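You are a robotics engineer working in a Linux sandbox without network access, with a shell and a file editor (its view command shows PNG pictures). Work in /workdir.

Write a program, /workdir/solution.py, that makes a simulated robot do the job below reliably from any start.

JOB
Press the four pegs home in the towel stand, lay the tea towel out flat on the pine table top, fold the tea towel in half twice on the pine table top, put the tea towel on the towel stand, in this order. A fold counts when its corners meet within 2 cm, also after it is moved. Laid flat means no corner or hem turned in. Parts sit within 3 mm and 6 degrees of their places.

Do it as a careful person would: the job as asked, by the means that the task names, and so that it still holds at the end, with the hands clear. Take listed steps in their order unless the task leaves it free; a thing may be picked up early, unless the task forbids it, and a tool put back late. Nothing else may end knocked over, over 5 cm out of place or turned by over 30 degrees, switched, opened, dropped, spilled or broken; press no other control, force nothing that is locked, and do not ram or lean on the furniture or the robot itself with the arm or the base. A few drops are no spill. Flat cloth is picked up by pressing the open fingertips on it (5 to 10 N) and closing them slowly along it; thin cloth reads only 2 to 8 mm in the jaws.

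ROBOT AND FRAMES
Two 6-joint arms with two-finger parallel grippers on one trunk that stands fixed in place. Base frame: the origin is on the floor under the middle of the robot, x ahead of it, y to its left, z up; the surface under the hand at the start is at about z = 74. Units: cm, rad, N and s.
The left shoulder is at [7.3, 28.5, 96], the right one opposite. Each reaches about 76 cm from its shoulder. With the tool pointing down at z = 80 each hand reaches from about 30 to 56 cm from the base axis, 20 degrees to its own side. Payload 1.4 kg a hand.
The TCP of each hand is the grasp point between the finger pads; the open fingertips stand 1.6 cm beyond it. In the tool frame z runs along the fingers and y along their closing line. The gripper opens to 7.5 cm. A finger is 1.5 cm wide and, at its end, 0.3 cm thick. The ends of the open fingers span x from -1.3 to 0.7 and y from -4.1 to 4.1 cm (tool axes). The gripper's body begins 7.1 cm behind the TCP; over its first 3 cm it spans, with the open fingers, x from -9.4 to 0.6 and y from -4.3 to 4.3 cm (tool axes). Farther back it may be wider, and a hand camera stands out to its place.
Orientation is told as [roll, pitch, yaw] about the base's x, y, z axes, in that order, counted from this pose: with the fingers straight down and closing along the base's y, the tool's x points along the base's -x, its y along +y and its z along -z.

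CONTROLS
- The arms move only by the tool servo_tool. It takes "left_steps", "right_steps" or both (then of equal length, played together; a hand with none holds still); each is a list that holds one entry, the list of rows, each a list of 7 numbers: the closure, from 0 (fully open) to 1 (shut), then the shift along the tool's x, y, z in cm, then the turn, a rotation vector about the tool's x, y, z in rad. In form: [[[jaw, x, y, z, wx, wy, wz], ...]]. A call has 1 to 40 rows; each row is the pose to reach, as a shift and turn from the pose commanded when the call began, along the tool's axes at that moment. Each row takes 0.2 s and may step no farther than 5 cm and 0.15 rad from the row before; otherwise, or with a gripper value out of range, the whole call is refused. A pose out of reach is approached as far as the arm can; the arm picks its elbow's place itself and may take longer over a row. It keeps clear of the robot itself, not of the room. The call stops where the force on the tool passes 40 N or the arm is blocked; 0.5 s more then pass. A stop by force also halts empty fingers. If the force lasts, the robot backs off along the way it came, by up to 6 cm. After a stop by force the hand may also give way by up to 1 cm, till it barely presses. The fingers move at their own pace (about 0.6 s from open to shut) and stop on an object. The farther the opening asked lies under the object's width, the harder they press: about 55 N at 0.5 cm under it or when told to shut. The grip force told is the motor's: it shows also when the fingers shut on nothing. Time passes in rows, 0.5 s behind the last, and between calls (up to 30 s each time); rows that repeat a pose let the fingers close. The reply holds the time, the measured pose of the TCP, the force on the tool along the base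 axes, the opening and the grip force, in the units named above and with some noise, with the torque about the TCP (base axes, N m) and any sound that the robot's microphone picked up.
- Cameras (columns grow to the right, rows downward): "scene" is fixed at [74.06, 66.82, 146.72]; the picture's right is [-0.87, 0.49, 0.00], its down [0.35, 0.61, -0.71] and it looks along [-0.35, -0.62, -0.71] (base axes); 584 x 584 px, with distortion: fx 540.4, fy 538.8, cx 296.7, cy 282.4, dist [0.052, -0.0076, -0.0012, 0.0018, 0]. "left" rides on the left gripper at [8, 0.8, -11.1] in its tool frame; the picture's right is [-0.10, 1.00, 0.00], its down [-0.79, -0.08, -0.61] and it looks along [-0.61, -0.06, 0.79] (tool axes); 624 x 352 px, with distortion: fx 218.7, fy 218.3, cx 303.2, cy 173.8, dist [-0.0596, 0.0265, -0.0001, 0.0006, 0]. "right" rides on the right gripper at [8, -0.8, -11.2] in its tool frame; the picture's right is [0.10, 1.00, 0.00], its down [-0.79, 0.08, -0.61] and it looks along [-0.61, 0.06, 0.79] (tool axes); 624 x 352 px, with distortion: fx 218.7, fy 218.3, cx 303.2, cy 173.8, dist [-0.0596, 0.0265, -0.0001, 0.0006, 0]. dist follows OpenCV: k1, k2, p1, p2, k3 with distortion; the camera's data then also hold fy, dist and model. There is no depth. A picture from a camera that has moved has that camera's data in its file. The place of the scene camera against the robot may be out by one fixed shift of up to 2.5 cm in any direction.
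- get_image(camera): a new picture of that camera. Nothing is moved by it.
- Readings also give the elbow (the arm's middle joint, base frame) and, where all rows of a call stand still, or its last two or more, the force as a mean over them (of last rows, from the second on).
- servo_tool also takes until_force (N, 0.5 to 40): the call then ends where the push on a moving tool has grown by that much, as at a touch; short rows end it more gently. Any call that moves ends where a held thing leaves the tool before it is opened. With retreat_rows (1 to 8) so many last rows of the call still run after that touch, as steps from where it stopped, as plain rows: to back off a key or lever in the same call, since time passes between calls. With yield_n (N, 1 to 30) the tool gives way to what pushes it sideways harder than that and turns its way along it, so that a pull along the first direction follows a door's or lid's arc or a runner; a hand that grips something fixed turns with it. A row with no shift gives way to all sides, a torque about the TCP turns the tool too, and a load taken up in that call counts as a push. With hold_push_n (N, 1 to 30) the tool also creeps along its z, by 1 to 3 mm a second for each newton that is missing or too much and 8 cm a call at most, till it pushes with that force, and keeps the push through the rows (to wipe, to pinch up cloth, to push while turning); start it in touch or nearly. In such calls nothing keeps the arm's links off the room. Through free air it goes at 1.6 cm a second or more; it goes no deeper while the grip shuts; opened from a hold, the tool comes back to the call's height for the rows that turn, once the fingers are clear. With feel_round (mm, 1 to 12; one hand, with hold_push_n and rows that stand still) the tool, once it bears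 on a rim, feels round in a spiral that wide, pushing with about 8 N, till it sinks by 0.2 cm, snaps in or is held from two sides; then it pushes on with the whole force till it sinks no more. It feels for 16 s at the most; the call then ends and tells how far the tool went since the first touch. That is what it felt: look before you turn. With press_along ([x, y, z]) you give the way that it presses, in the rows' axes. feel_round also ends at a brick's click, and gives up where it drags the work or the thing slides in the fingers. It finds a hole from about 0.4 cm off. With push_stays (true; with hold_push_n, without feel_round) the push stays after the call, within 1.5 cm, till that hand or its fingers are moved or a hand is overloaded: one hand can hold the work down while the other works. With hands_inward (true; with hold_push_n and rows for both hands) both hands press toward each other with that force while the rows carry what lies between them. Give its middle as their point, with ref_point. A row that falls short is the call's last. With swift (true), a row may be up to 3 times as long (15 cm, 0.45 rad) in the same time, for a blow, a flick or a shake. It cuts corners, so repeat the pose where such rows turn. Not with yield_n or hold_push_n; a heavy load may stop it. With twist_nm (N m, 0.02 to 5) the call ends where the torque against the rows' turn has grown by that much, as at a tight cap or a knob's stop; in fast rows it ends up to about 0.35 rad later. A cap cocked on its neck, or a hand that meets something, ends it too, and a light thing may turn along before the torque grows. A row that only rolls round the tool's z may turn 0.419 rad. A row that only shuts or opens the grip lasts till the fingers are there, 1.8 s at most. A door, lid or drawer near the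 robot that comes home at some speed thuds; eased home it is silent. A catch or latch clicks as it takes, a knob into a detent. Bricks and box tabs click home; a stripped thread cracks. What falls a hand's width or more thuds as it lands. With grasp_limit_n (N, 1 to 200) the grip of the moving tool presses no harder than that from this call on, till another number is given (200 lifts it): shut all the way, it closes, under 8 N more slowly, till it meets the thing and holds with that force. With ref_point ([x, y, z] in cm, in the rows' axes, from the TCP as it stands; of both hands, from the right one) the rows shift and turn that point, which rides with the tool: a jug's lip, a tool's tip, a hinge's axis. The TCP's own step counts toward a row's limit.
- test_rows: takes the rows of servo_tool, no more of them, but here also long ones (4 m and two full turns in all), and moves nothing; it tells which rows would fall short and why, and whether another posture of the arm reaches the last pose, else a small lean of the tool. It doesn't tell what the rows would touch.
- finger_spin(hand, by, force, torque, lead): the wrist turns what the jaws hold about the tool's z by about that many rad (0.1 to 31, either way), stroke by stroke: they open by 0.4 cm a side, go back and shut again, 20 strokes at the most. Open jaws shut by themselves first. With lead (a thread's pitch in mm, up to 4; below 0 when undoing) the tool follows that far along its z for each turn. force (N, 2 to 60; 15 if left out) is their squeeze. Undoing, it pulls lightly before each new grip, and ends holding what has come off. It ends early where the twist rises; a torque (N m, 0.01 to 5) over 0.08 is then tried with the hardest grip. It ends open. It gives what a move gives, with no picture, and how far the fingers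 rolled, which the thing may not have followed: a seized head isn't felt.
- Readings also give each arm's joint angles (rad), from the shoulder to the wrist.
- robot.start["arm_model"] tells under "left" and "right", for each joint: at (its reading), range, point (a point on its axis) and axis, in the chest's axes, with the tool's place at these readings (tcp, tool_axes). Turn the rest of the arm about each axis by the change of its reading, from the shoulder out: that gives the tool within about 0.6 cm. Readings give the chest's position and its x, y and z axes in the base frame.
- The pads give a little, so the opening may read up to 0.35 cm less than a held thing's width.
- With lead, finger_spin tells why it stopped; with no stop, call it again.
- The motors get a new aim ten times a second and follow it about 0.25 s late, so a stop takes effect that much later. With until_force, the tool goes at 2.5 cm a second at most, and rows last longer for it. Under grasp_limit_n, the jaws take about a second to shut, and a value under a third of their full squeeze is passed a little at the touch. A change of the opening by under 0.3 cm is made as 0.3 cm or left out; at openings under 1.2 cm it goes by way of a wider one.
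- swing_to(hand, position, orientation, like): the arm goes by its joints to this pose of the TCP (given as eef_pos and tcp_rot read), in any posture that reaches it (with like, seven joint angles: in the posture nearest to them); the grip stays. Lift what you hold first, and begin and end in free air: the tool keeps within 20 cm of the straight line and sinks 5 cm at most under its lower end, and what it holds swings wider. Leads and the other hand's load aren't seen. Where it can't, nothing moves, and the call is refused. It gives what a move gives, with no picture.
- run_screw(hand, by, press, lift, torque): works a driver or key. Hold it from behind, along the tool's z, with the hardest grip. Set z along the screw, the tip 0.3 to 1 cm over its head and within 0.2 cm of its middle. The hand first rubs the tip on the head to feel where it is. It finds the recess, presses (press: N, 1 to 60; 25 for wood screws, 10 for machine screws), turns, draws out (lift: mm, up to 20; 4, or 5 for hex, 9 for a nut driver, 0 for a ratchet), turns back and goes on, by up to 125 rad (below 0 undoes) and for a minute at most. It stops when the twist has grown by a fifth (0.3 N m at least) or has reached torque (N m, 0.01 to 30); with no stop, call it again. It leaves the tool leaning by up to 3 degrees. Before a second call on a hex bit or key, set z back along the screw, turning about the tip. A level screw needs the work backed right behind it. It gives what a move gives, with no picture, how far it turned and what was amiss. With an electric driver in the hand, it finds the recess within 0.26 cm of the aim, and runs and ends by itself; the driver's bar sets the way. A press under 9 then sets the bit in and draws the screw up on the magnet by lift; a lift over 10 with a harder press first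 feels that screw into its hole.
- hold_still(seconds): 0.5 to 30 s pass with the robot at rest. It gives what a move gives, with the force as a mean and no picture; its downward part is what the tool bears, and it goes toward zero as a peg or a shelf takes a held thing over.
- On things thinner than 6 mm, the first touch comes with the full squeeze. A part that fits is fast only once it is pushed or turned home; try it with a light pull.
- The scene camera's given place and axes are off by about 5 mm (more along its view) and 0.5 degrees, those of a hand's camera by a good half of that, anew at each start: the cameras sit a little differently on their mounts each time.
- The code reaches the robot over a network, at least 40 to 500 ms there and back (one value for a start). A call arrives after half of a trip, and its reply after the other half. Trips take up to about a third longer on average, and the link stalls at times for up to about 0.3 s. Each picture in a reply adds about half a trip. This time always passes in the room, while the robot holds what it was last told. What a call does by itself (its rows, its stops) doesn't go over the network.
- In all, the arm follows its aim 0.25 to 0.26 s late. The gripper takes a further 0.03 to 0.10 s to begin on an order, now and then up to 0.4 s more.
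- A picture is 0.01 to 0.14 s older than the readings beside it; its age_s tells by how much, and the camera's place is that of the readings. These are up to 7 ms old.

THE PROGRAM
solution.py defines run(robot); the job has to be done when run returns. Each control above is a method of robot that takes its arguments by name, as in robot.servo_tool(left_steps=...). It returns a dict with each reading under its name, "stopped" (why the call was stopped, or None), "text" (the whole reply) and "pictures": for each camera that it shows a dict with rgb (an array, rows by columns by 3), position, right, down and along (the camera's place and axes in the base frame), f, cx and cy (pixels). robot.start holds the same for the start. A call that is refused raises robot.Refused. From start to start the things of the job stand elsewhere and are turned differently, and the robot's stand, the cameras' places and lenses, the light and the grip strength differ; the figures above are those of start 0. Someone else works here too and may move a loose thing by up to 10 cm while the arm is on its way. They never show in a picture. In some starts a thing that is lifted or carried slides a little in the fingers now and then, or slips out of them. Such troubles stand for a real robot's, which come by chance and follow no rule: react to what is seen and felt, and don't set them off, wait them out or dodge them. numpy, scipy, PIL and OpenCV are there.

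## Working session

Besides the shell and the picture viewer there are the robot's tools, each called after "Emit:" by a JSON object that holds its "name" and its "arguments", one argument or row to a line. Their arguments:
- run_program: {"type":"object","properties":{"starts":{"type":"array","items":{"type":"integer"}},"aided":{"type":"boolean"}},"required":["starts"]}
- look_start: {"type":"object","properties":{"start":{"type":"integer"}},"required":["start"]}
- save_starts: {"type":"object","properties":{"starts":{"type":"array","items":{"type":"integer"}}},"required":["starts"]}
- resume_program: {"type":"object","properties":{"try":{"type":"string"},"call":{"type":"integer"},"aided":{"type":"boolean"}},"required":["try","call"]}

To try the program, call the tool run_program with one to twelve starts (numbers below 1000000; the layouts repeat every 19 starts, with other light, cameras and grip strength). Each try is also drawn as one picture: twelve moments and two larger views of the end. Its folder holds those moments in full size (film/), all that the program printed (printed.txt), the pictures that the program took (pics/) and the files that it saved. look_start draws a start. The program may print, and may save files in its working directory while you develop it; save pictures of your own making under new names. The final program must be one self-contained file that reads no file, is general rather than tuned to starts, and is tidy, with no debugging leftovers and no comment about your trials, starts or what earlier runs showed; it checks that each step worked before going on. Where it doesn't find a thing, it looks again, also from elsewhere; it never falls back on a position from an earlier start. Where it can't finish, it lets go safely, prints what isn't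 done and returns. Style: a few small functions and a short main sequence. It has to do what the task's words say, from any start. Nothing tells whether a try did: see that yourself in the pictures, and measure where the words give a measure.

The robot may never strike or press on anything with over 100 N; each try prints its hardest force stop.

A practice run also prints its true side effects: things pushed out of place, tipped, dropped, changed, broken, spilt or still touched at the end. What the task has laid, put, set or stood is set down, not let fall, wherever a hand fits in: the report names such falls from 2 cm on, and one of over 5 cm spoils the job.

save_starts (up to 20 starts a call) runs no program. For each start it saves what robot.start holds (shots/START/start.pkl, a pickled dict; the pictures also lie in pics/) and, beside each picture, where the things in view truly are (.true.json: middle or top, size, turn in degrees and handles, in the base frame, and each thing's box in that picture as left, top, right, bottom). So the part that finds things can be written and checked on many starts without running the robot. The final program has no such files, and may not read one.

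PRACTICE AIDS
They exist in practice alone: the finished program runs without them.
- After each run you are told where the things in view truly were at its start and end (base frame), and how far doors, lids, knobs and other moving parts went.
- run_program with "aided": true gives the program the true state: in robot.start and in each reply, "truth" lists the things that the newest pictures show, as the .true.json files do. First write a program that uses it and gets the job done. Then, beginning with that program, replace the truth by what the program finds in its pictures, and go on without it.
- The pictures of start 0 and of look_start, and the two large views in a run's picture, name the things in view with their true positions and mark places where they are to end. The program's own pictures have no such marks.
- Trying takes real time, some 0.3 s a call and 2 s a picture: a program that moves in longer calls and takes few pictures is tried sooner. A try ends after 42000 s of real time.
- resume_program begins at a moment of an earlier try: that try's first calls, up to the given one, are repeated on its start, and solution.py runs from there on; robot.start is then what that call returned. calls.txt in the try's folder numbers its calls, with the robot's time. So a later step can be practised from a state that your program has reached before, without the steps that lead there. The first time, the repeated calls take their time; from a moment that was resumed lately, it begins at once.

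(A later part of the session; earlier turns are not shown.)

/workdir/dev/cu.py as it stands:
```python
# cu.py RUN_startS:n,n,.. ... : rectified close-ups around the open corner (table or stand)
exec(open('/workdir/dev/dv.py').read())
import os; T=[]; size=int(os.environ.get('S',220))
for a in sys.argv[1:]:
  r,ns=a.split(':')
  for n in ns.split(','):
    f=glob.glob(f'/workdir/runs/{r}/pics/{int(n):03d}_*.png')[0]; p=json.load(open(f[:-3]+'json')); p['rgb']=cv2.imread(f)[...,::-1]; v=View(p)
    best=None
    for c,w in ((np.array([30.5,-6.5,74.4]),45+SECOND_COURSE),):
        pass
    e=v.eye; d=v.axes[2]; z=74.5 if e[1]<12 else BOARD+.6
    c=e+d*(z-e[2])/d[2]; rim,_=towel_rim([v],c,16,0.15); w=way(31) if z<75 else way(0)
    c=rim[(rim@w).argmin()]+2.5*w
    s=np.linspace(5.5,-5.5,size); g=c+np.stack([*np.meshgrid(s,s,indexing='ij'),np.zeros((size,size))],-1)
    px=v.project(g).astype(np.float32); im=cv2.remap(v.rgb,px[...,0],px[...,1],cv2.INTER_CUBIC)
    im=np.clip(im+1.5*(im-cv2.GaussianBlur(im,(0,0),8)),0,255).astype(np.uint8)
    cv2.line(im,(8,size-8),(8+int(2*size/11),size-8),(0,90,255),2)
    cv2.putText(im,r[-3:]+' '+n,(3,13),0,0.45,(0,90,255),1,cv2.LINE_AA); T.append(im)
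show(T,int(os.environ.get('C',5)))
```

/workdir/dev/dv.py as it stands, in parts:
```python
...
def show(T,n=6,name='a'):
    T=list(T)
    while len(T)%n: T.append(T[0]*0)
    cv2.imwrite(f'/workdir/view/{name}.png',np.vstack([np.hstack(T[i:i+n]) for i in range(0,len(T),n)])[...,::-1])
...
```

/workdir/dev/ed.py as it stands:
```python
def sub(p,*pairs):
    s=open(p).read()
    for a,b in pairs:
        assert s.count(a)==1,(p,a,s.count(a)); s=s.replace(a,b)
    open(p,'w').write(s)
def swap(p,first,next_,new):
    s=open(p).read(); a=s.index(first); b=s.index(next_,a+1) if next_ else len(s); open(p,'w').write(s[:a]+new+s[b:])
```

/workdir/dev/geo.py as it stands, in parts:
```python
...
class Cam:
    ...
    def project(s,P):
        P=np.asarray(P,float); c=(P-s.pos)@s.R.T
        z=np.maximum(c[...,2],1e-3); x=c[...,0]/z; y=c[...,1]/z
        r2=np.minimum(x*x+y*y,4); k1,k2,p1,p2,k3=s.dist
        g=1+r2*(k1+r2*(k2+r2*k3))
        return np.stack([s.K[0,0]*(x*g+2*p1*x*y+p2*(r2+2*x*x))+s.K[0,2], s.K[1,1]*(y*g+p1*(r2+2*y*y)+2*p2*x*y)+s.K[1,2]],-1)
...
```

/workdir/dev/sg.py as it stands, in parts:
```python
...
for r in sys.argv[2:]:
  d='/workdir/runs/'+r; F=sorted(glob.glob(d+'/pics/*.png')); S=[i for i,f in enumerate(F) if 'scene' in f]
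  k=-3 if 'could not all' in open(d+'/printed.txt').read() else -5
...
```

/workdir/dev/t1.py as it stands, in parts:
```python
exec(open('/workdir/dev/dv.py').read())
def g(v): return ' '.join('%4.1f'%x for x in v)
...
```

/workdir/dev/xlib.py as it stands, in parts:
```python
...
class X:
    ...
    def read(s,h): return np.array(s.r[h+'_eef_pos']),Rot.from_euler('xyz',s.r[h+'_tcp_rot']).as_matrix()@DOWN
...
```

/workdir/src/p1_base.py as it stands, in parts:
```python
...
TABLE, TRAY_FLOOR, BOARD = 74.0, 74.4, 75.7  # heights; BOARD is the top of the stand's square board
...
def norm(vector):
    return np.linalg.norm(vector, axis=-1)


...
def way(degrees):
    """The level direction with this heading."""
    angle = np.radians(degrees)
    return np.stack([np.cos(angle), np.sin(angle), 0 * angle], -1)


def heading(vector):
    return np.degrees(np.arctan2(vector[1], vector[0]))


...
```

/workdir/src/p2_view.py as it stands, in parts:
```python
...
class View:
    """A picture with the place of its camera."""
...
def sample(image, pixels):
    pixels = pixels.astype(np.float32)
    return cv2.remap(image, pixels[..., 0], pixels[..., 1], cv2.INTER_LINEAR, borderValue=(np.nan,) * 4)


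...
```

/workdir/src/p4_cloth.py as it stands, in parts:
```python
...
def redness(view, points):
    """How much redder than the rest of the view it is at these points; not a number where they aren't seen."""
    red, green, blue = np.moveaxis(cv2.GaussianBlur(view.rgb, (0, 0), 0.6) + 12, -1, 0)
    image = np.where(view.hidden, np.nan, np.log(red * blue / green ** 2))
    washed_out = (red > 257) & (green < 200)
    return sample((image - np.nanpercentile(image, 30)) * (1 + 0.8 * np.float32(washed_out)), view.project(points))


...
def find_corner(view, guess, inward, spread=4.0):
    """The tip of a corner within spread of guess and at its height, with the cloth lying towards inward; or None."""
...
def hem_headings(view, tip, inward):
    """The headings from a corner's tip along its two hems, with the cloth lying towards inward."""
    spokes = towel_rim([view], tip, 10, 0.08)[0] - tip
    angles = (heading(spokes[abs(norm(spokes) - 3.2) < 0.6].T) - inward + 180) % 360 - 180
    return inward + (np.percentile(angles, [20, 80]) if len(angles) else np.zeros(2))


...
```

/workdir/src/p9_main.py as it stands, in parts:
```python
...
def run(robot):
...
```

View /workdir/runs/149_start329/film.png

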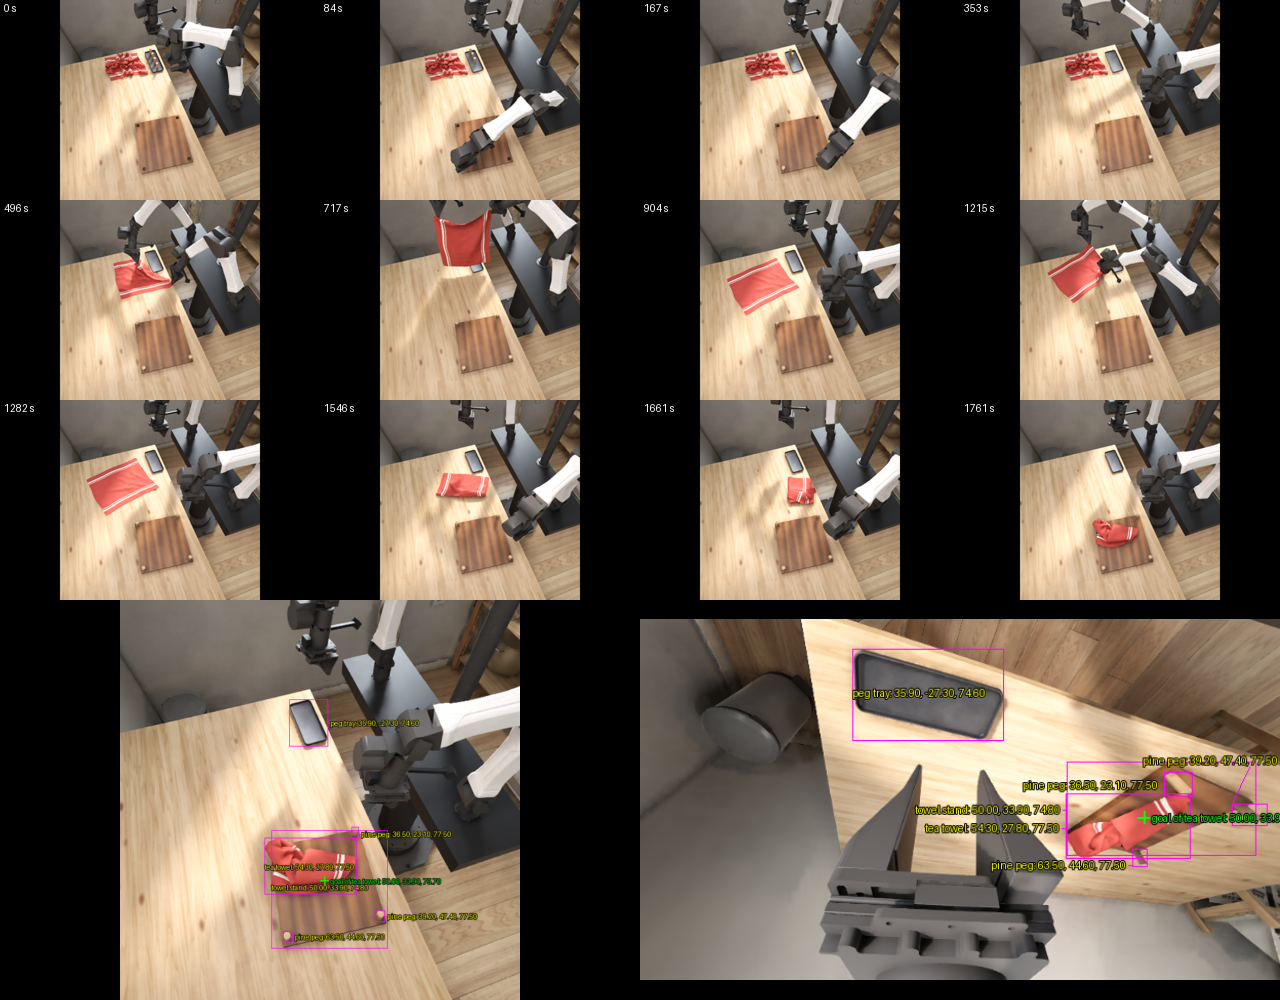

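```bash
cd /workdir; cat > dev/tl.py <<'E'
# tl.py RUN_startS L:R,...  replays the lower-half check
exec(open('/workdir/dev/dv.py').read())
import os
r=sys.argv[1]; T=[]; size=int(os.environ.get('S',160))
def load(n):
    f=glob.glob(f'/workdir/runs/{r}/pics/{int(n):03d}_*.png')[0]; p=json.load(open(f[:-3]+'json')); p['rgb']=cv2.imread(f)[...,::-1]; return View(p)
for pr in sys.argv[2].split(','):
    g=np.array([30.5,-7.5,TABLE]); out=[]
    for n,inw in zip(pr.split(':'),(25,115)):
        v=load(n); tip=find_corner(v,g,inw,7)
        out.append((n,tip,None if tip is None else round(float(np.ptp(hem_headings(v,tip,inw))))))
        c=(g if tip is None else tip)+2*way(inw)
        s=np.linspace(6,-6,size); G=c+np.stack([*np.meshgrid(s,s,indexing='ij'),np.zeros((size,size))],-1)
        px=v.project(G).astype(np.float32); im=cv2.remap(v.rgb,px[...,0],px[...,1],cv2.INTER_CUBIC).clip(0,255).astype(np.uint8)
        cv2.putText(im,n,(3,13),0,0.45,(0,90,255),1,cv2.LINE_AA); T.append(im)
        g=(g if tip is None else tip)+34*way(-20)
    print(out, None if out[0][1] is None or out[1][1] is None else (round(norm(out[0][1]-out[1][1]),1), round(heading(out[1][1]-out[0][1]),1)))
show(T,8)
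E
python3 dev/tl.py 149_start329 456:458,462:464,469:471,475:477,481:483,488:490,679:681,686:688,692:694,698:700,704:706,880:882,887:889,893:895,899:901,905:907,911:913,916:918
```

```text
[('456', array([33.5 , -6.31, 74.  ]), 71), ('458', array([ 65.51, -17.63,  74.  ]), 100)] (np.float64(34.0), np.float64(-19.5))
[('462', array([30.13, -7.86, 74.  ]), 109), ('464', array([ 62.23, -18.47,  74.  ]), 99)] (np.float64(33.8), np.float64(-18.3))
[('469', array([30.58, -6.83, 74.  ]), 35), ('471', array([ 62.48, -18.4 ,  74.  ]), 97)] (np.float64(33.9), np.float64(-19.9))
[('475', array([29.98, -7.07, 74.  ]), 40), ('477', array([ 61.91, -18.66,  74.  ]), 96)] (np.float64(34.0), np.float64(-19.9))
[('481', array([30.09, -7.23, 74.  ]), 43), ('483', array([ 62.43, -18.2 ,  74.  ]), 97)] (np.float64(34.1), np.float64(-18.7))
[('488', array([30.01, -7.17, 74.  ]), 45), ('490', array([ 62.14, -18.39,  74.  ]), 97)] (np.float64(34.0), np.float64(-19.2))
[('679', array([33.98, -4.18, 74.  ]), 30), ('681', array([ 65.75, -16.45,  74.  ]), 100)] (np.float64(34.1), np.float64(-21.1))
[('686', array([30.81, -6.56, 74.  ]), 39), ('688', array([ 62.58, -18.55,  74.  ]), 99)] (np.float64(34.0), np.float64(-20.7))
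[('692', array([30.11, -7.31, 74.  ]), 46), ('694', array([ 62.2 , -18.64,  74.  ]), 97)] (np.float64(34.0), np.float64(-19.4))
[('698', array([29.6 , -8.82, 74.  ]), 56), ('700', array([ 62.29, -18.65,  74.  ]), 99)] (np.float64(34.1), np.float64(-16.7))
[('704', array([29.61, -7.49, 74.  ]), 47), ('706', array([ 61.95, -18.34,  74.  ]), 97)] (np.float64(34.1), np.float64(-18.5))
[('880', array([33.71, -6.72, 74.  ]), 94), ('882', array([ 66.2 , -16.61,  74.  ]), 98)] (np.float64(34.0), np.float64(-16.9))
[('887', array([30.46, -7.09, 74.  ]), 34), ('889', array([ 62.51, -17.96,  74.  ]), 98)] (np.float64(33.8), np.float64(-18.7))
[('893', array([30.58, -7.07, 74.  ]), 33), ('895', array([ 62.38, -18.83,  74.  ]), 100)] (np.float64(33.9), np.float64(-20.3))
[('899', array([30.17, -6.82, 74.  ]), 41), ('901', array([ 61.98, -18.89,  74.  ]), 98)] (np.float64(34.0), np.float64(-20.8))
[('905', array([29.98, -7.27, 74.  ]), 44), ('907', array([ 62.27, -18.32,  74.  ]), 102)] (np.float64(34.1), np.float64(-18.9))
[('911', array([29.55, -8.55, 74.  ]), 163), ('913', array([ 61.92, -19.  ,  74.  ]), 99)] (np.float64(34.0), np.float64(-17.9))
[('916', array([32.54, -5.55, 74.  ]), 25), ('918', array([ 61.52, -22.8 ,  74.  ]), 101)] (np.float64(33.7), np.float64(-30.8))
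```

View /workdir/view/a.png

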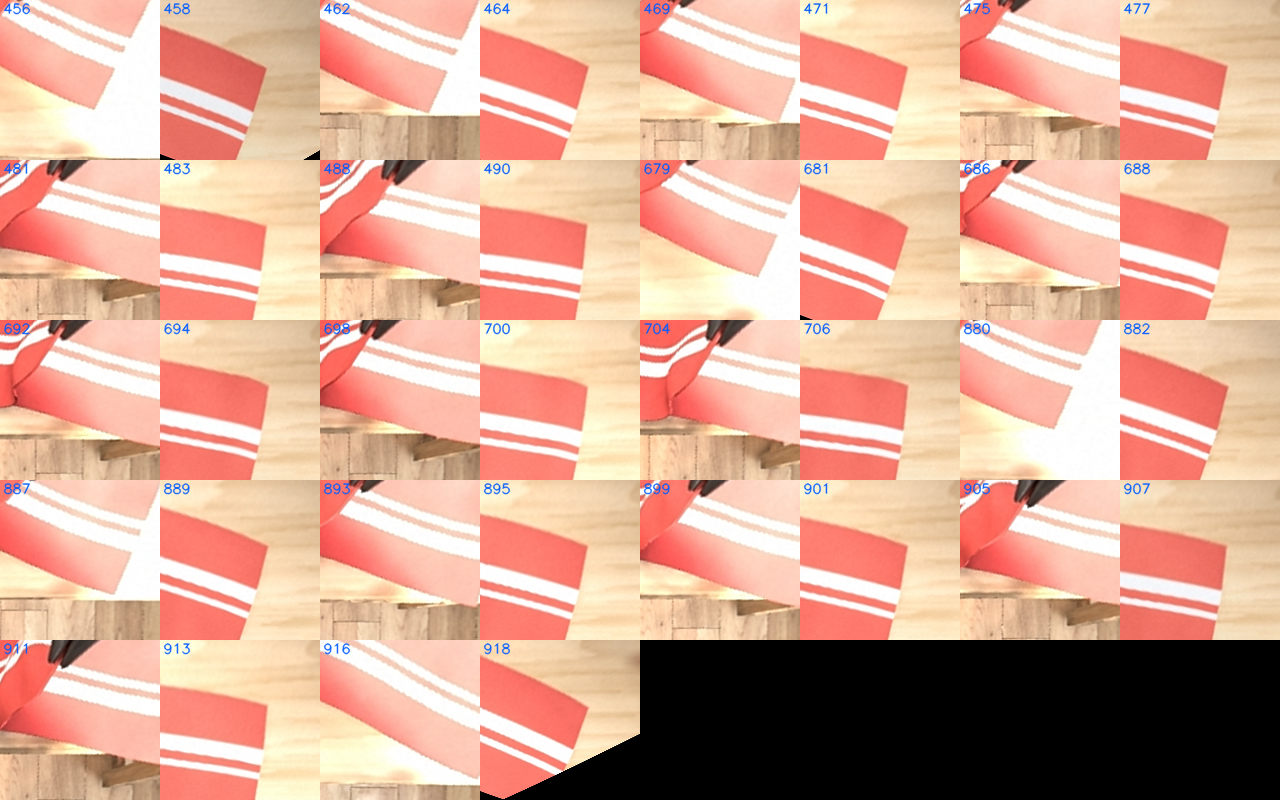

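```bash
cd /workdir; cat > dev/px.py <<'E'
exec(open('/workdir/dev/dv.py').read())
def load(r,n):
    f=glob.glob(f'/workdir/runs/{r}/pics/{int(n):03d}_*.png')[0]; p=json.load(open(f[:-3]+'json')); p['rgb']=cv2.imread(f)[...,::-1]; return View(p)
if __name__=='__main__':
  T=[]
  for n in (469,679,1012,1020,944,952):
    v=load('149_start329',n); im=v.rgb.astype(np.uint8).copy(); T.append(cv2.resize(im,(416,235)))
    if n in (469,679):
        for y in np.arange(0,-17,-2.0):
            p=v.project(np.array([[31.5+(3 if n==679 else 0),y,74]]))[0]; print(n,y,im[int(p[1]),int(p[0])],redness(v,np.array([[[31.5+(3 if n==679 else 0),y,74]]]))[0])
  show(T,3)
E
python3 dev/px.py; cat src/p2_view.py | head -60; ls shots | wc -l
```

```text
469 0.0 [254 229 188] [-0.07]
469 -2.0 [255 233 194] [-0.07]
469 -4.0 [228 119 102] [0.52]
469 -6.0 [255 160 146] [0.63]
469 -8.0 [254 196 179] [0.16]
469 -10.0 [255 198 179] [0.15]
469 -12.0 [255 254 255] [0.02]
469 -14.0 [255 255 255] [0.01]
469 -16.0 [255 255 255] [0.01]
679 0.0 [255 223 177] [-0.09]
679 -2.0 [255 242 197] [0.08]
679 -4.0 [253 170 156] [0.51]
679 -6.0 [255 191 174] [0.2]
679 -8.0 [255 255 255] [0.01]
679 -10.0 [254 254 255] [0.02]
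679 -12.0 [255 255 254] [0.01]
679 -14.0 [255 255 255] [0.02]
679 -16.0 [255 255 255] [0.02]


# ---------------------------------------------------------------- pictures

class View:
    """A picture with the place of its camera."""

    def __init__(self, picture):
        self.rgb = picture["rgb"].astype(np.float32)
        self.eye = np.array(picture["position"], float)
        self.axes = np.array([picture[k] for k in ("right", "down", "along")], float)
        self.focal, self.middle = np.array([picture["f"], picture["fy"]]), np.array([picture["cx"], picture["cy"]])
        self.dist = picture["dist"]
        self.hidden = np.zeros(self.rgb.shape[:2], np.uint8)

    def corrected(self, error, shift=0.0):
        view, (eye, axes) = copy.copy(self), moved(error, self.eye, self.axes.T)
        view.eye, view.axes = eye + shift, axes.T
        return view

    def project(self, points):
        local = (np.asarray(points) - self.eye) @ self.axes.T
        depth = np.maximum(local[..., 2], 1e-3)
        x, y = np.clip(local[..., 0] / depth, -3, 3), np.clip(local[..., 1] / depth, -3, 3)
        k1, k2, p1, p2, k3 = self.dist
        r2 = np.minimum(x * x + y * y, 3.5)
        gain = 1 + r2 * (k1 + r2 * (k2 + r2 * k3))
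        u = x * gain + 2 * p1 * x * y + p2 * (r2 + 2 * x * x)
        v = y * gain + 2 * p2 * x * y + p1 * (r2 + 2 * y * y)
        return np.stack([u, v], -1) * self.focal + self.middle

    def slide(self, points, z):
        """The points moved along their lines of sight to the height z."""
        rays = np.asarray(points) - self.eye
        return self.eye + rays * (z - self.eye[2]) / rays[..., 2:]

    def hide(self, points, margin=7):
        """Marks the convex hull of the points as not to be looked at."""
        hull = cv2.convexHull(np.round(self.project(points)).astype(np.int32))
        cv2.fillConvexPoly(self.hidden, hull, 1)
        cv2.polylines(self.hidden, [hull], True, 1, margin)

    def tones(self, blur):
        """The blurred colours over the brightness around them; not a number where hidden."""
        around = cv2.blur(cv2.blur(self.rgb.mean(2), (31, 31)), (31, 31)) + 20
        tones = cv2.GaussianBlur(self.rgb, (0, 0), blur) / around[..., None]
        tones[self.hidden > 0] = np.nan
        return tones


def sample(image, pixels):
    pixels = pixels.astype(np.float32)
    return cv2.remap(image, pixels[..., 0], pixels[..., 1], cv2.INTER_LINEAR, borderValue=(np.nan,) * 4)


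def edge_merit(view, outlines, merit, blur):
    """How well each point of each convex outline lies on an edge; merit judges the tones inside and outside."""
    pixels, tones = view.project(outlines), view.tones(blur)
    outward = unit(np.gradient(pixels, axis=1)[..., ::-1] * [1, -1])
    sense = np.sign(((pixels - pixels.mean(1, keepdims=True)) * outward).sum((1, 2)))
19
```

View /workdir/view/a.png

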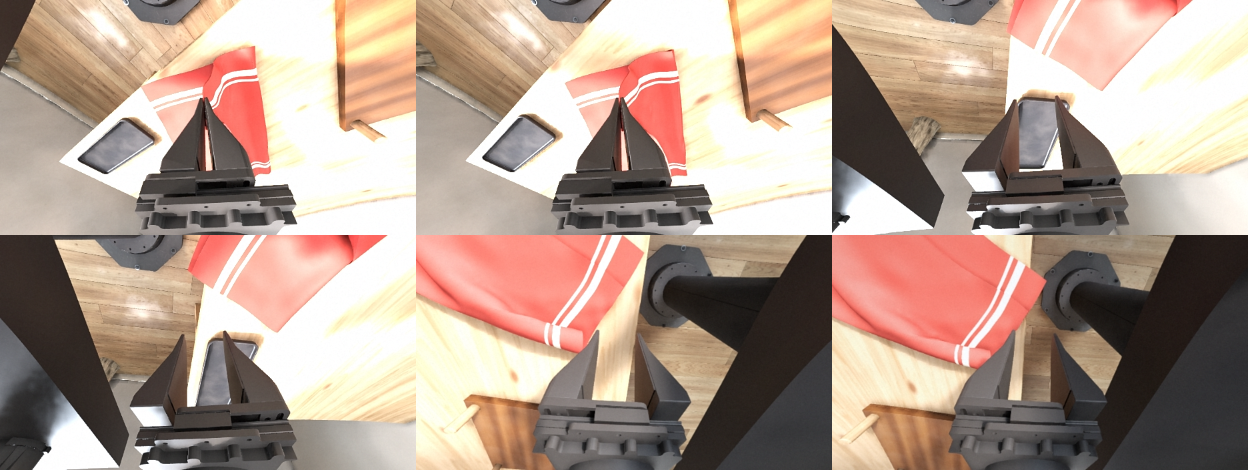

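```bash
cd /workdir; cat > dev/rg.py <<'E'
__name__='x'
exec(open('/workdir/dev/px.py').read())
def old(v):
    red, green, blue = np.moveaxis(cv2.GaussianBlur(v.rgb, (0, 0), 0.6) + 12, -1, 0)
    image=np.log(red * blue / green ** 2); o=np.percentile(image,30)
    return (image-o)*(1+0.8*np.float32((red>257)&(green<200))),o
def new(v):
    red, green, blue = np.moveaxis(cv2.GaussianBlur(v.rgb, (0, 0), 0.6) + 12, -1, 0)
    image=np.log(red * blue / green ** 2); o=np.percentile(image,30)
    washed=(red>257)*np.interp(green,[150,180,225],[0.5,0.8,2.5]).astype(np.float32)
    return image-o+washed*np.maximum(image-max(o,0),0)
def mask(r): return cv2.medianBlur(np.uint8(r>max(0.5*np.median(np.append(r[r>0.3],0.3)),0.24)),3)>0
R=[]
for d in sorted(glob.glob('/workdir/runs/149_start*')):
    offs={}
    for f in sorted(glob.glob(d+'/pics/*.png')):
        n=int(f.split('/')[-1].split('_')[0])
        if n<235: continue
        v=load(d.split('/')[-1],n); a,o=old(v); a=mask(a); b=mask(new(v))
        offs.setdefault(f[-9:-4].strip('_'),[]).append((o,(v.rgb[...,0]>250).mean()))
        R.append(((a^b).sum(),(b&~a).sum(),d.split('/')[-1],n))
    print(d[-3:],{k:np.round(np.r_[np.percentile(np.array(x)[:,0],[0,100]),np.array(x)[:,1].max()],2).tolist() for k,x in offs.items()})
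R.sort(reverse=True); T=[]; seen={}
for c,add,r,n in R:
    seen[r]=seen.get(r,0)+1
    if seen[r]>(3 if r[-3:]=='329' else 1): continue
    print(c,add,r,n); v=load(r,n); a=mask(old(v)[0]); b=mask(new(v)); im=v.rgb.astype(np.uint8).copy(); im[b&~a]=(0,200,0); im[a&~b]=(0,0,255)
    im=cv2.resize(im,(416,235),interpolation=cv2.INTER_AREA); cv2.putText(im,f'{r[-3:]} {n}',(3,13),0,0.45,(0,90,255),1,cv2.LINE_AA); T.append(im)
    if len(T)==9: break
show(T,3)
E
python3 dev/rg.py
```

```text
323 {'left': [-0.1, -0.04, 0.01], 'right': [-0.08, -0.02, 0.09], 'scene': [-0.09, -0.09, 0.0]}
324 {'left': [-0.03, 0.03, 0.11], 'right': [-0.06, 0.02, 0.18], 'scene': [-0.02, -0.01, 0.04]}
325 {'left': [-0.08, -0.02, 0.01], 'right': [-0.08, -0.03, 0.0], 'scene': [-0.09, -0.09, 0.0]}
326 {'left': [-0.09, -0.04, 0.0], 'right': [-0.09, -0.04, 0.01], 'scene': [-0.09, -0.08, 0.0]}
327 {'left': [-0.11, -0.05, 0.03], 'right': [-0.07, 0.0, 0.01], 'scene': [-0.12, -0.11, 0.0]}
328 {'left': [-0.07, 0.0, 0.01], 'right': [-0.06, 0.01, 0.0], 'scene': [-0.07, -0.06, 0.02]}
329 {'left': [-0.07, 0.01, 0.68], 'scene': [-0.07, -0.07, 0.12], 'right': [-0.06, 0.01, 0.4]}
330 {'left': [-0.08, -0.02, 0.12], 'right': [-0.08, -0.03, 0.06], 'scene': [-0.07, -0.07, 0.0]}
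331 {'scene': [-0.05, -0.05, 0.0], 'left': [-0.03, 0.03, 0.03], 'right': [-0.05, 0.0, 0.01]}
332 {'left': [-0.03, 0.04, 0.03], 'right': [-0.01, 0.04, 0.04], 'scene': [-0.08, -0.08, 0.0]}
333 {'left': [-0.08, -0.02, 0.02], 'right': [-0.06, -0.01, 0.0], 'scene': [-0.06, -0.06, 0.0]}
334 {'left': [-0.08, 0.0, 0.0], 'right': [-0.07, -0.0, 0.0], 'scene': [-0.08, -0.07, 0.0]}
24405 24405 149_start329 572
23382 23382 149_start329 971
22107 22107 149_start329 661
1035 1035 149_start330 413
898 898 149_start324 383
581 581 149_start332 377
198 198 149_start331 542
168 168 149_start328 629
152 152 149_start326 604
```

View /workdir/view/a.png

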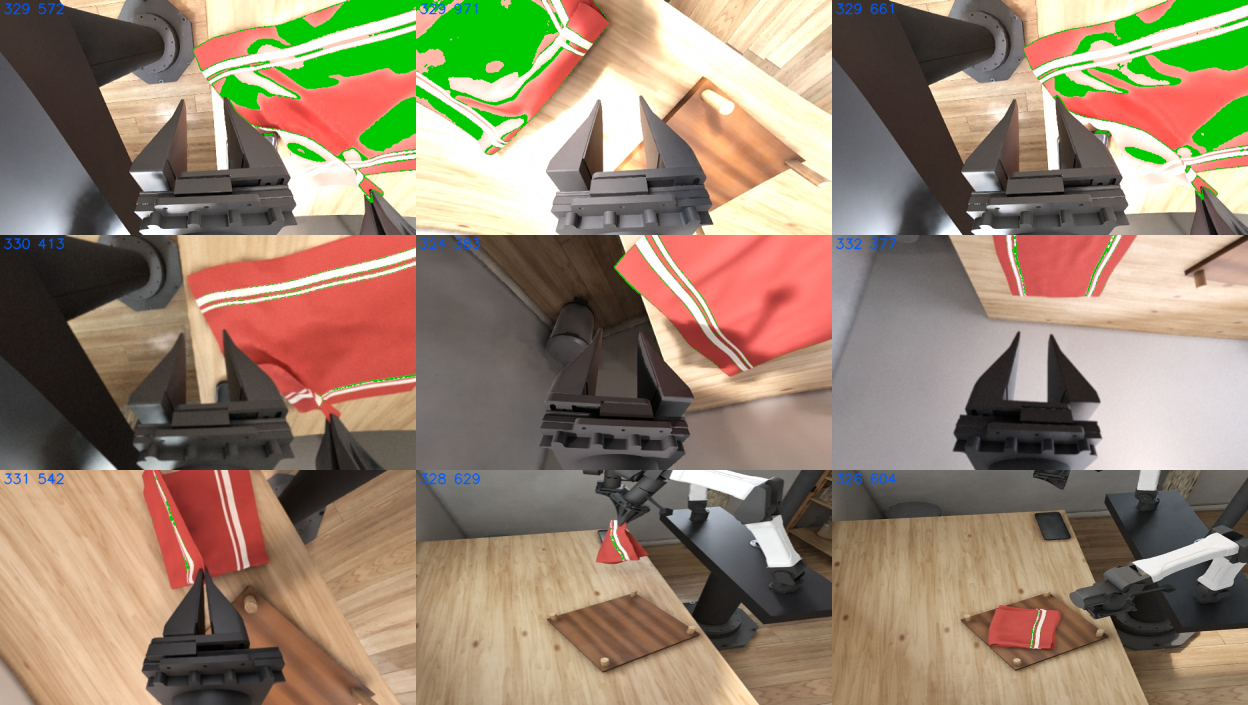

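```bash
cd /workdir; cat > /tmp/e.py <<'E'
exec(open('dev/ed.py').read())
sub('src/p4_cloth.py',('''    washed_out = (red > 257) & (green < 200)
    return sample((image - np.nanpercentile(image, 30)) * (1 + 0.8 * np.float32(washed_out)), view.project(points))
''','''    usual, washed_out = np.nanpercentile(image, 30), (red > 257) * np.interp(green, [150, 180, 225], [0.5, 0.8, 2.5])
    return sample(np.float32(image - usual + washed_out * np.maximum(image - max(usual, 0), 0)), view.project(points))
'''))
E
python3 /tmp/e.py; python3 dev/tl.py 149_start329 456:458,462:464,469:471,679:681,686:688,880:882,887:889; S=200 C=6 python3 dev/cu.py 149_start323:486,495,503,512,583,595,603,611,626,636,645,653,662,670,678,693,705,714,722,730,739,747,762,773,783,791,799,807,815,836
```

```text
[('456', array([33.43, -6.45, 74.  ]), 96), ('458', array([ 65.49, -17.65,  74.  ]), 100)] (np.float64(34.0), np.float64(-19.3))
[('462', array([29.83, -8.96, 74.  ]), 100), ('464', array([ 62.24, -18.57,  74.  ]), 100)] (np.float64(33.8), np.float64(-16.5))
[('469', array([ 29.75, -10.16,  74.  ]), 103), ('471', array([ 62.46, -18.46,  74.  ]), 99)] (np.float64(33.7), np.float64(-14.2))
[('679', array([33.32, -6.12, 74.  ]), 97), ('681', array([ 65.81, -16.49,  74.  ]), 101)] (np.float64(34.1), np.float64(-17.7))
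[('686', array([ 29.5 , -11.29,  74.  ]), 99), ('688', array([ 62.6 , -18.63,  74.  ]), 99)] (np.float64(33.9), np.float64(-12.5))
[('880', array([33.63, -6.79, 74.  ]), 96), ('882', array([ 66.24, -16.71,  74.  ]), 100)] (np.float64(34.1), np.float64(-16.9))
[('887', array([30.06, -8.56, 74.  ]), 100), ('889', array([ 62.55, -18.01,  74.  ]), 100)] (np.float64(33.8), np.float64(-16.2))
```

View /workdir/view/a.png

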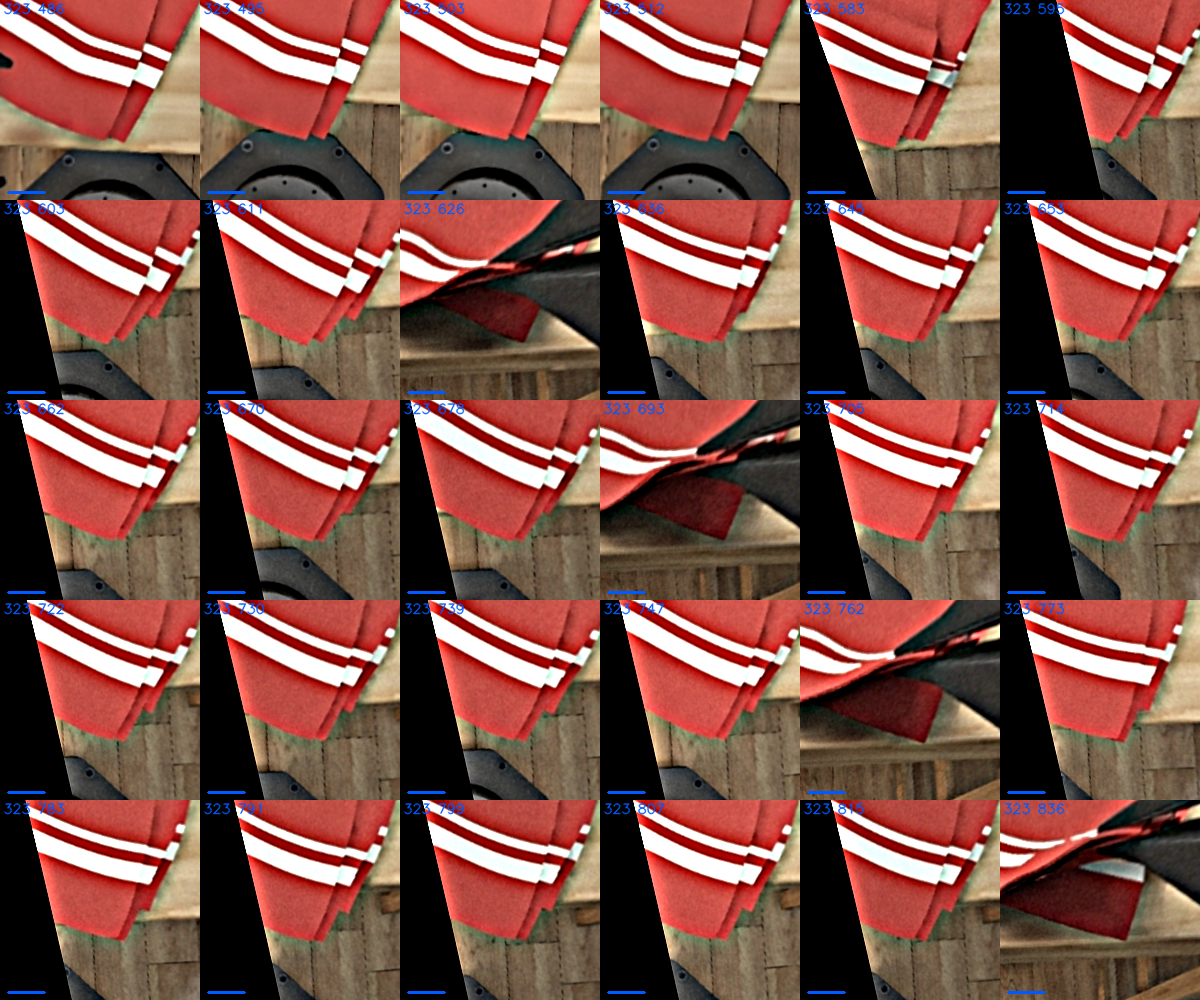

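```bash
cd /workdir; ls runs/137_start290 runs/133_start283 | head -20; ls dev | tr '\n' ' '; head -c 600 runs/149_start326/calls.txt; echo; python3 - <<'E'
import glob,subprocess,os
A=[]
for d in sorted(glob.glob('runs/149_start*')):
    if d[-3:] in('329',): continue
    P=sorted((int(f.split('/')[-1].split('_')[0]),f.split('_')[-1][0]) for f in glob.glob(d+'/pics/*.png'))
    k=max(i for i,p in enumerate(P) if p[1]=='r'); L=[p[0] for p in P[k:] if p[1]=='l']
    print(d[-3:],P[k:][:14])
    if d[-3:]=='323': ns=[583,595,611]
    else: ns=[L[0],L[1],L[-3]]
    A.append(d.split('/')[-1]+':'+','.join(map(str,ns)))
subprocess.run(['python3','dev/cu.py']+A,env=dict(os.environ,S='200',C='6'))
E
```

```text
runs/133_start283:
calls.txt
data.jsonl
film.png
fits.pk
log.txt
printed.txt
solution.py
v001_scene.pkl
v002_right.pkl
v003_right.pkl
v004_left.pkl
v005_left.pkl
v006_scene.pkl
v007_scene.pkl
v008_right.pkl
v009_right.pkl
v010_right.pkl
v011_scene.pkl
v012_left.pkl
a2.py aa.py ad.py an.py an2.py arc1.py arc2.py arc3.py arcs.py b.sh bc.py c.sh c1.py c2.py c3.py c4.py c5.py c6.py cal.py cases.py ce.py ck.py clib.py cr.py cr2.py cr3.py cr4.py cr5.py cu.py cv.py dc.py debug.py dj.py dv.py e1.py e2.py e3.py e4.py e5.py e6.py e7.py e8.py ed.py ee.py eg.py eg2.py eg3.py eg4.py eg5.py f1.py f2.py f3.py f4.py f5.py fa.py fd.py ff.py fg.py fin.py fin2.py final.py fit13.pkl fit4.pkl fitb13.pkl fitb4.pkl fl.py flib.py g1.py gc.py gd.py gd2.py geo.py glib.py h1.py hang.py ir.py jump.py k1.py k10.py k11.py k12.py k2.py k3.py k4.py k5.py k6.py k7.py k8.py k9.py kin.py klib.py lay.py lb.py lb2.py lb3.py lp.py lv.py ly.py mk.py mk2.py near.py o13.txt o4.txt off.py pi.py pi2.py pk.py pr.py pr2.py pr3.py px.py r2.py r3.py raw.py rep.sh rg.py rl.py rlib.py sc.py sg.py sh.py sheet.py sl.py sl2.py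 sp.py spy.py src_068 src_099 src_105 stack.py su.py t1.py t10.py t11.py t12.py t13.py t14.py t15.py t16.py t17.py t18.py t19.py t2.py t20.py t21.py t22.py t23.py t24.py t25.py t26.py t27.py t28.py t29.py t3.py t30.py t31.py t32.py t4.py t41.py t5.py t6.py t7.py t8.py t9.py tk.py tk2.py tk3.py tl.py top.py tr.py track.py tuck.py var.py var0.py vlib.py vv.py wd.py wlib.py x1.py x2.py x3.py x4.py x5.py x_e.py x_f2.py x_g.py x_h.py x_lay.py x_t.py xlib.py zc.py zoom.py 1 2.1 s servo_tool
2 2.5 s get_image
3 6.2 s servo_tool
4 7.6 s hold_still
5 7.9 s get_image
6 11.5 s servo_tool
7 12.8 s hold_still
8 13.2 s get_image
9 18.1 s servo_tool
10 20.1 s servo_tool
11 21.6 s hold_still
12 21.9 s get_image
13 25.0 s servo_tool
14 27.7 s servo_tool
15 29.0 s hold_still
16 29.4 s get_image
17 33.5 s servo_tool
18 33.9 s get_image
19 39.2 s servo_tool
20 39.5 s get_image
21 41.6 s servo_tool
22 43.0 s hold_still
23 43.4 s get_image
24 45.9 s servo_tool
25 47.2 s hold_still
26 47.6 s get_image
27 49.5 s servo_tool
28 50.9 s hold_still
29 51.3 s get_image
30 53.6 s servo
323 [(567, 'r'), (583, 'l'), (591, 's'), (592, 's'), (595, 'l'), (603, 'l'), (611, 'l'), (626, 'l'), (636, 'l'), (645, 'l'), (653, 'l'), (662, 'l'), (670, 'l'), (678, 'l')]
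324 [(522, 'r'), (536, 'l'), (545, 's'), (546, 's'), (549, 'l'), (557, 'l'), (575, 'l'), (577, 's'), (586, 'l'), (594, 's')]
325 [(533, 'r'), (545, 'l'), (553, 's'), (554, 's'), (557, 'l'), (565, 'l'), (573, 'l'), (587, 'l'), (589, 's'), (598, 'l'), (606, 's')]
326 [(521, 'r'), (535, 'l'), (543, 's'), (544, 's'), (547, 'l'), (556, 'l'), (564, 'l'), (573, 'l'), (585, 'l'), (587, 's'), (596, 'l'), (604, 's')]
327 [(529, 'r'), (543, 'l'), (551, 's'), (552, 's'), (555, 'l'), (563, 'l'), (575, 'l'), (577, 's'), (586, 'l'), (594, 's')]
328 [(519, 'r'), (533, 'l'), (541, 's'), (542, 's'), (545, 'l'), (553, 'l'), (561, 'l'), (576, 'l'), (587, 'l'), (596, 'l'), (605, 'l'), (613, 'l'), (627, 'l'), (629, 's')]
330 [(521, 'r'), (534, 'l'), (542, 's'), (543, 's'), (546, 'l'), (554, 'l'), (562, 'l'), (575, 'l'), (577, 's'), (586, 'l'), (594, 's')]
331 [(545, 'r'), (557, 'l'), (566, 's'), (567, 's'), (570, 'l'), (578, 'l'), (591, 'l'), (593, 's'), (602, 'l'), (610, 's')]
332 [(558, 'r'), (571, 'l'), (579, 's'), (580, 's'), (583, 'l'), (591, 'l'), (605, 'l'), (607, 's'), (616, 'l'), (624, 's')]
333 [(541, 'r'), (552, 'l'), (560, 's'), (561, 's'), (564, 'l'), (572, 'l'), (591, 'l'), (593, 's'), (602, 'l'), (610, 's')]
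334 [(520, 'r'), (533, 'l'), (541, 's'), (542, 's'), (545, 'l'), (554, 'l'), (566, 'l'), (568, 's'), (577, 'l'), (585, 's')]
```

View /workdir/view/a.png

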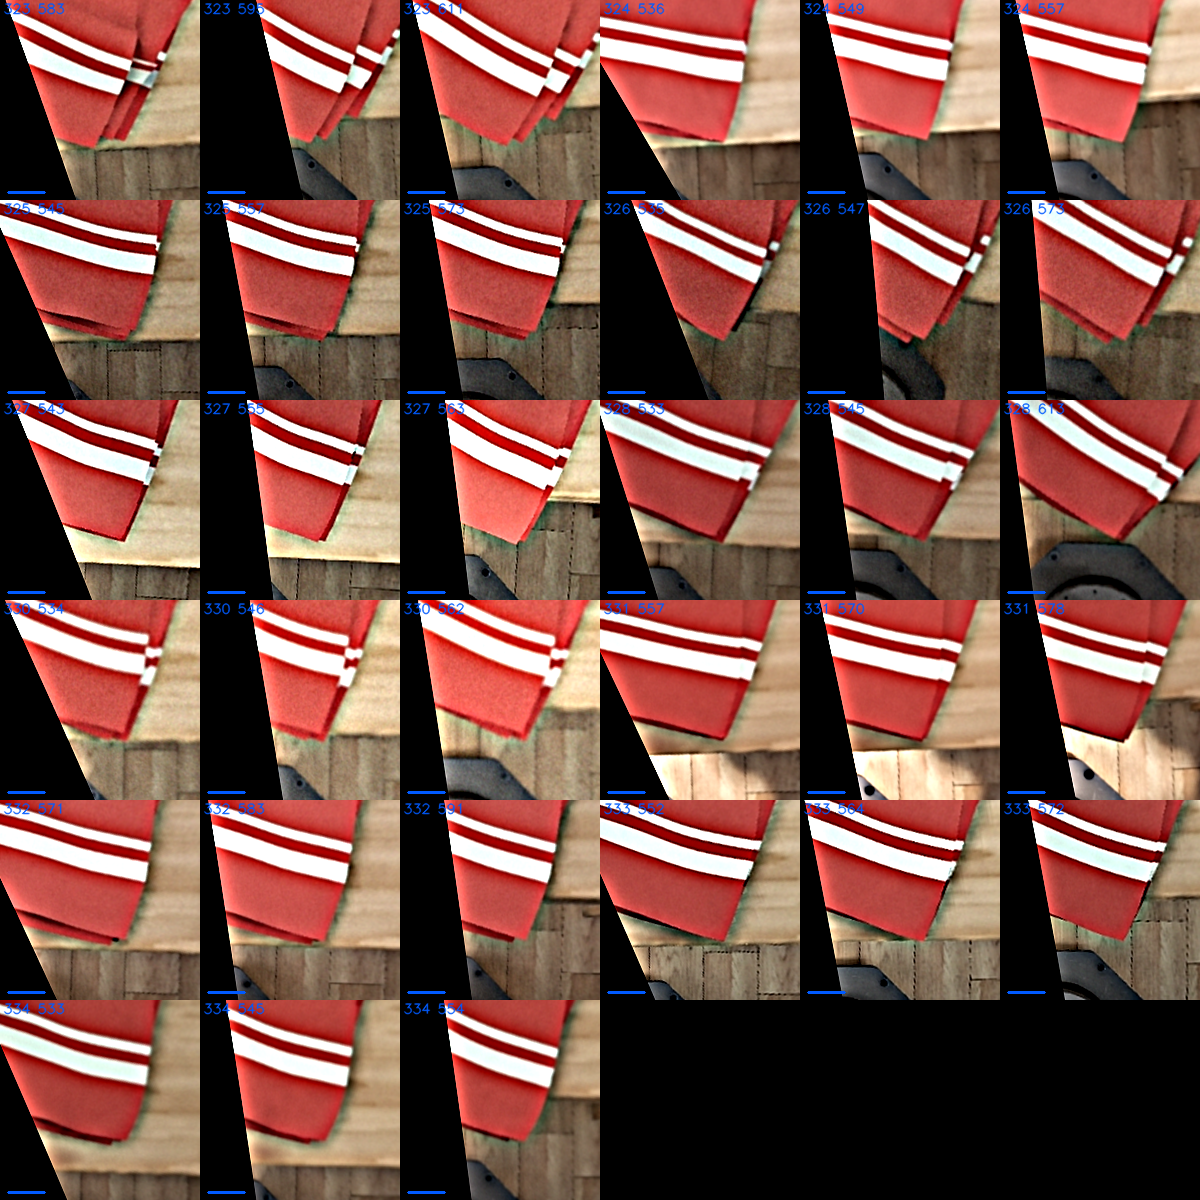

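```bash
cd /workdir; cat > dev/f2v.py <<'E'
# f2v.py RUN starts : scene after fold 1, last look pose, close look, scene after fold 2
__name__='x'
exec(open('/workdir/dev/px.py').read())
T=[]; size=200
def rect(v,c,half,label):
    s=np.linspace(half,-half,size); G=c+np.stack([*np.meshgrid(s,s,indexing='ij'),np.zeros((size,size))],-1)
    px=v.project(G).astype(np.float32); im=cv2.remap(v.rgb,px[...,0],px[...,1],cv2.INTER_CUBIC)
    im=np.clip(im+1.5*(im-cv2.GaussianBlur(im,(0,0),10)),0,255).astype(np.uint8)
    cv2.putText(im,label,(3,13),0,0.45,(0,90,255),1,cv2.LINE_AA); return im
for s in sys.argv[2].split(','):
    r=f'{sys.argv[1]}_start{s}'
    P=sorted((int(f.split('/')[-1].split('_')[0]),f.split('_')[-1][0]) for f in glob.glob(f'/workdir/runs/{r}/pics/*.png'))
    k=max(i for i,p in enumerate(P) if p[1]=='r')
    s1=[p[0] for p in P[:k] if p[1]=='s'][-1]; s2=[p[0] for p in P[k:] if p[1]=='s'][0]
    a,b,c=load(r,P[k-2][0]),load(r,P[k-1][0]),load(r,P[k][0])
    c1=find_corner(a,np.array([30,-7.5,74]),31,11); e=find_corner(b,np.array([30,-7.5,74.8])+19*way(76),-59,11); c2=find_corner(c,c1,31,3.5)
    print(s,[p[0] for p in P[k-2:k+1]],c1,c2,e,round(heading(e-c1)-90),a.eye-c1,c.eye-a.eye)
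    T+=[rect(load(r,s1),np.array([49,-4,74.3]),24,f'{s} {s1}'),rect(a,c1+[5,4,0],10,'R'),rect(b,e+[2,-2,0],10,'L'),rect(c,c1+[2,1,0],6,'close'),rect(load(r,s2),np.array([41,-1,74.6]),16,str(s2)),rect(load(r,P[k+1][0]),np.array([37,-4,74.6]),10,'pre-iron')]
show(T[:30],6)
E
python3 dev/f2v.py 149 323,326,327,325,332,324,328,330,331,333,334
```

```text
323 [562, 564, 567] [30.24 -6.77 74.  ] [30.49 -7.14 74.  ] [37.49 10.47 74.8 ] -23 [ 10.19 -20.14  20.27] [-13.64  10.91  -5.73]
326 [516, 518, 521] [28.33 -4.4  74.  ] [28.47 -6.01 74.  ] [34.61 12.39 74.8 ] -20 [ 11.37 -17.59  20.4 ] [-14.38   7.35  -6.27]
327 [524, 526, 529] [30.83 -7.75 74.  ] [31.53 -7.89 74.  ] [36.89 11.29 74.8 ] -18 [ 10.44 -16.    20.44] [-12.62   8.08  -5.53]
325 [527, 529, 533] [27.81 -5.04 74.  ] [29.01 -7.08 74.  ] [34.41 11.45 74.8 ] -22 [ 11.86 -17.71  20.17] [-13.38   6.85  -5.88]
332 [553, 555, 558] [30.42 -6.82 74.  ] [29.93 -6.82 74.  ] [35.22  9.93 74.8 ] -16 [ 10.61 -14.96  20.62] [-13.55   6.3   -5.84]
324 [516, 518, 522] [29.41 -7.5  74.  ] [29.68 -8.02 74.  ] [34.18  9.53 74.8 ] -16 [ 11.54 -14.52  20.27] [-13.38   6.06  -5.72]
328 [514, 516, 519] [30.69 -5.1  74.  ] [29.77 -4.38 74.  ] [38.24 12.08 74.8 ] -24 [ 10.78 -16.14  20.71] [-14.17   8.05  -5.72]
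330 [515, 517, 521] [28.4  -6.76 74.  ] [29.79 -7.44 74.  ] [34.41 12.6  74.8 ] -17 [ 13.2  -15.58  20.24] [-14.46   7.53  -5.69]
331 [540, 542, 545] [29.73 -7.9  74.  ] [30.56 -8.66 74.  ] [36.45  9.74 74.8 ] -21 [ 12.13 -15.02  20.13] [-13.95   6.32  -5.67]
333 [535, 537, 541] [29.04 -4.68 74.  ] [29.37 -5.54 74.  ] [36.17 11.69 74.8 ] -24 [ 11.22 -17.81  20.42] [-13.95   8.07  -5.88]
334 [515, 517, 520] [32.   -4.68 74.  ] [30.66 -3.54 74.  ] [35.79 11.47 74.8 ] -13 [  7.95 -16.46  21.17] [-13.02   7.1   -6.02]
```

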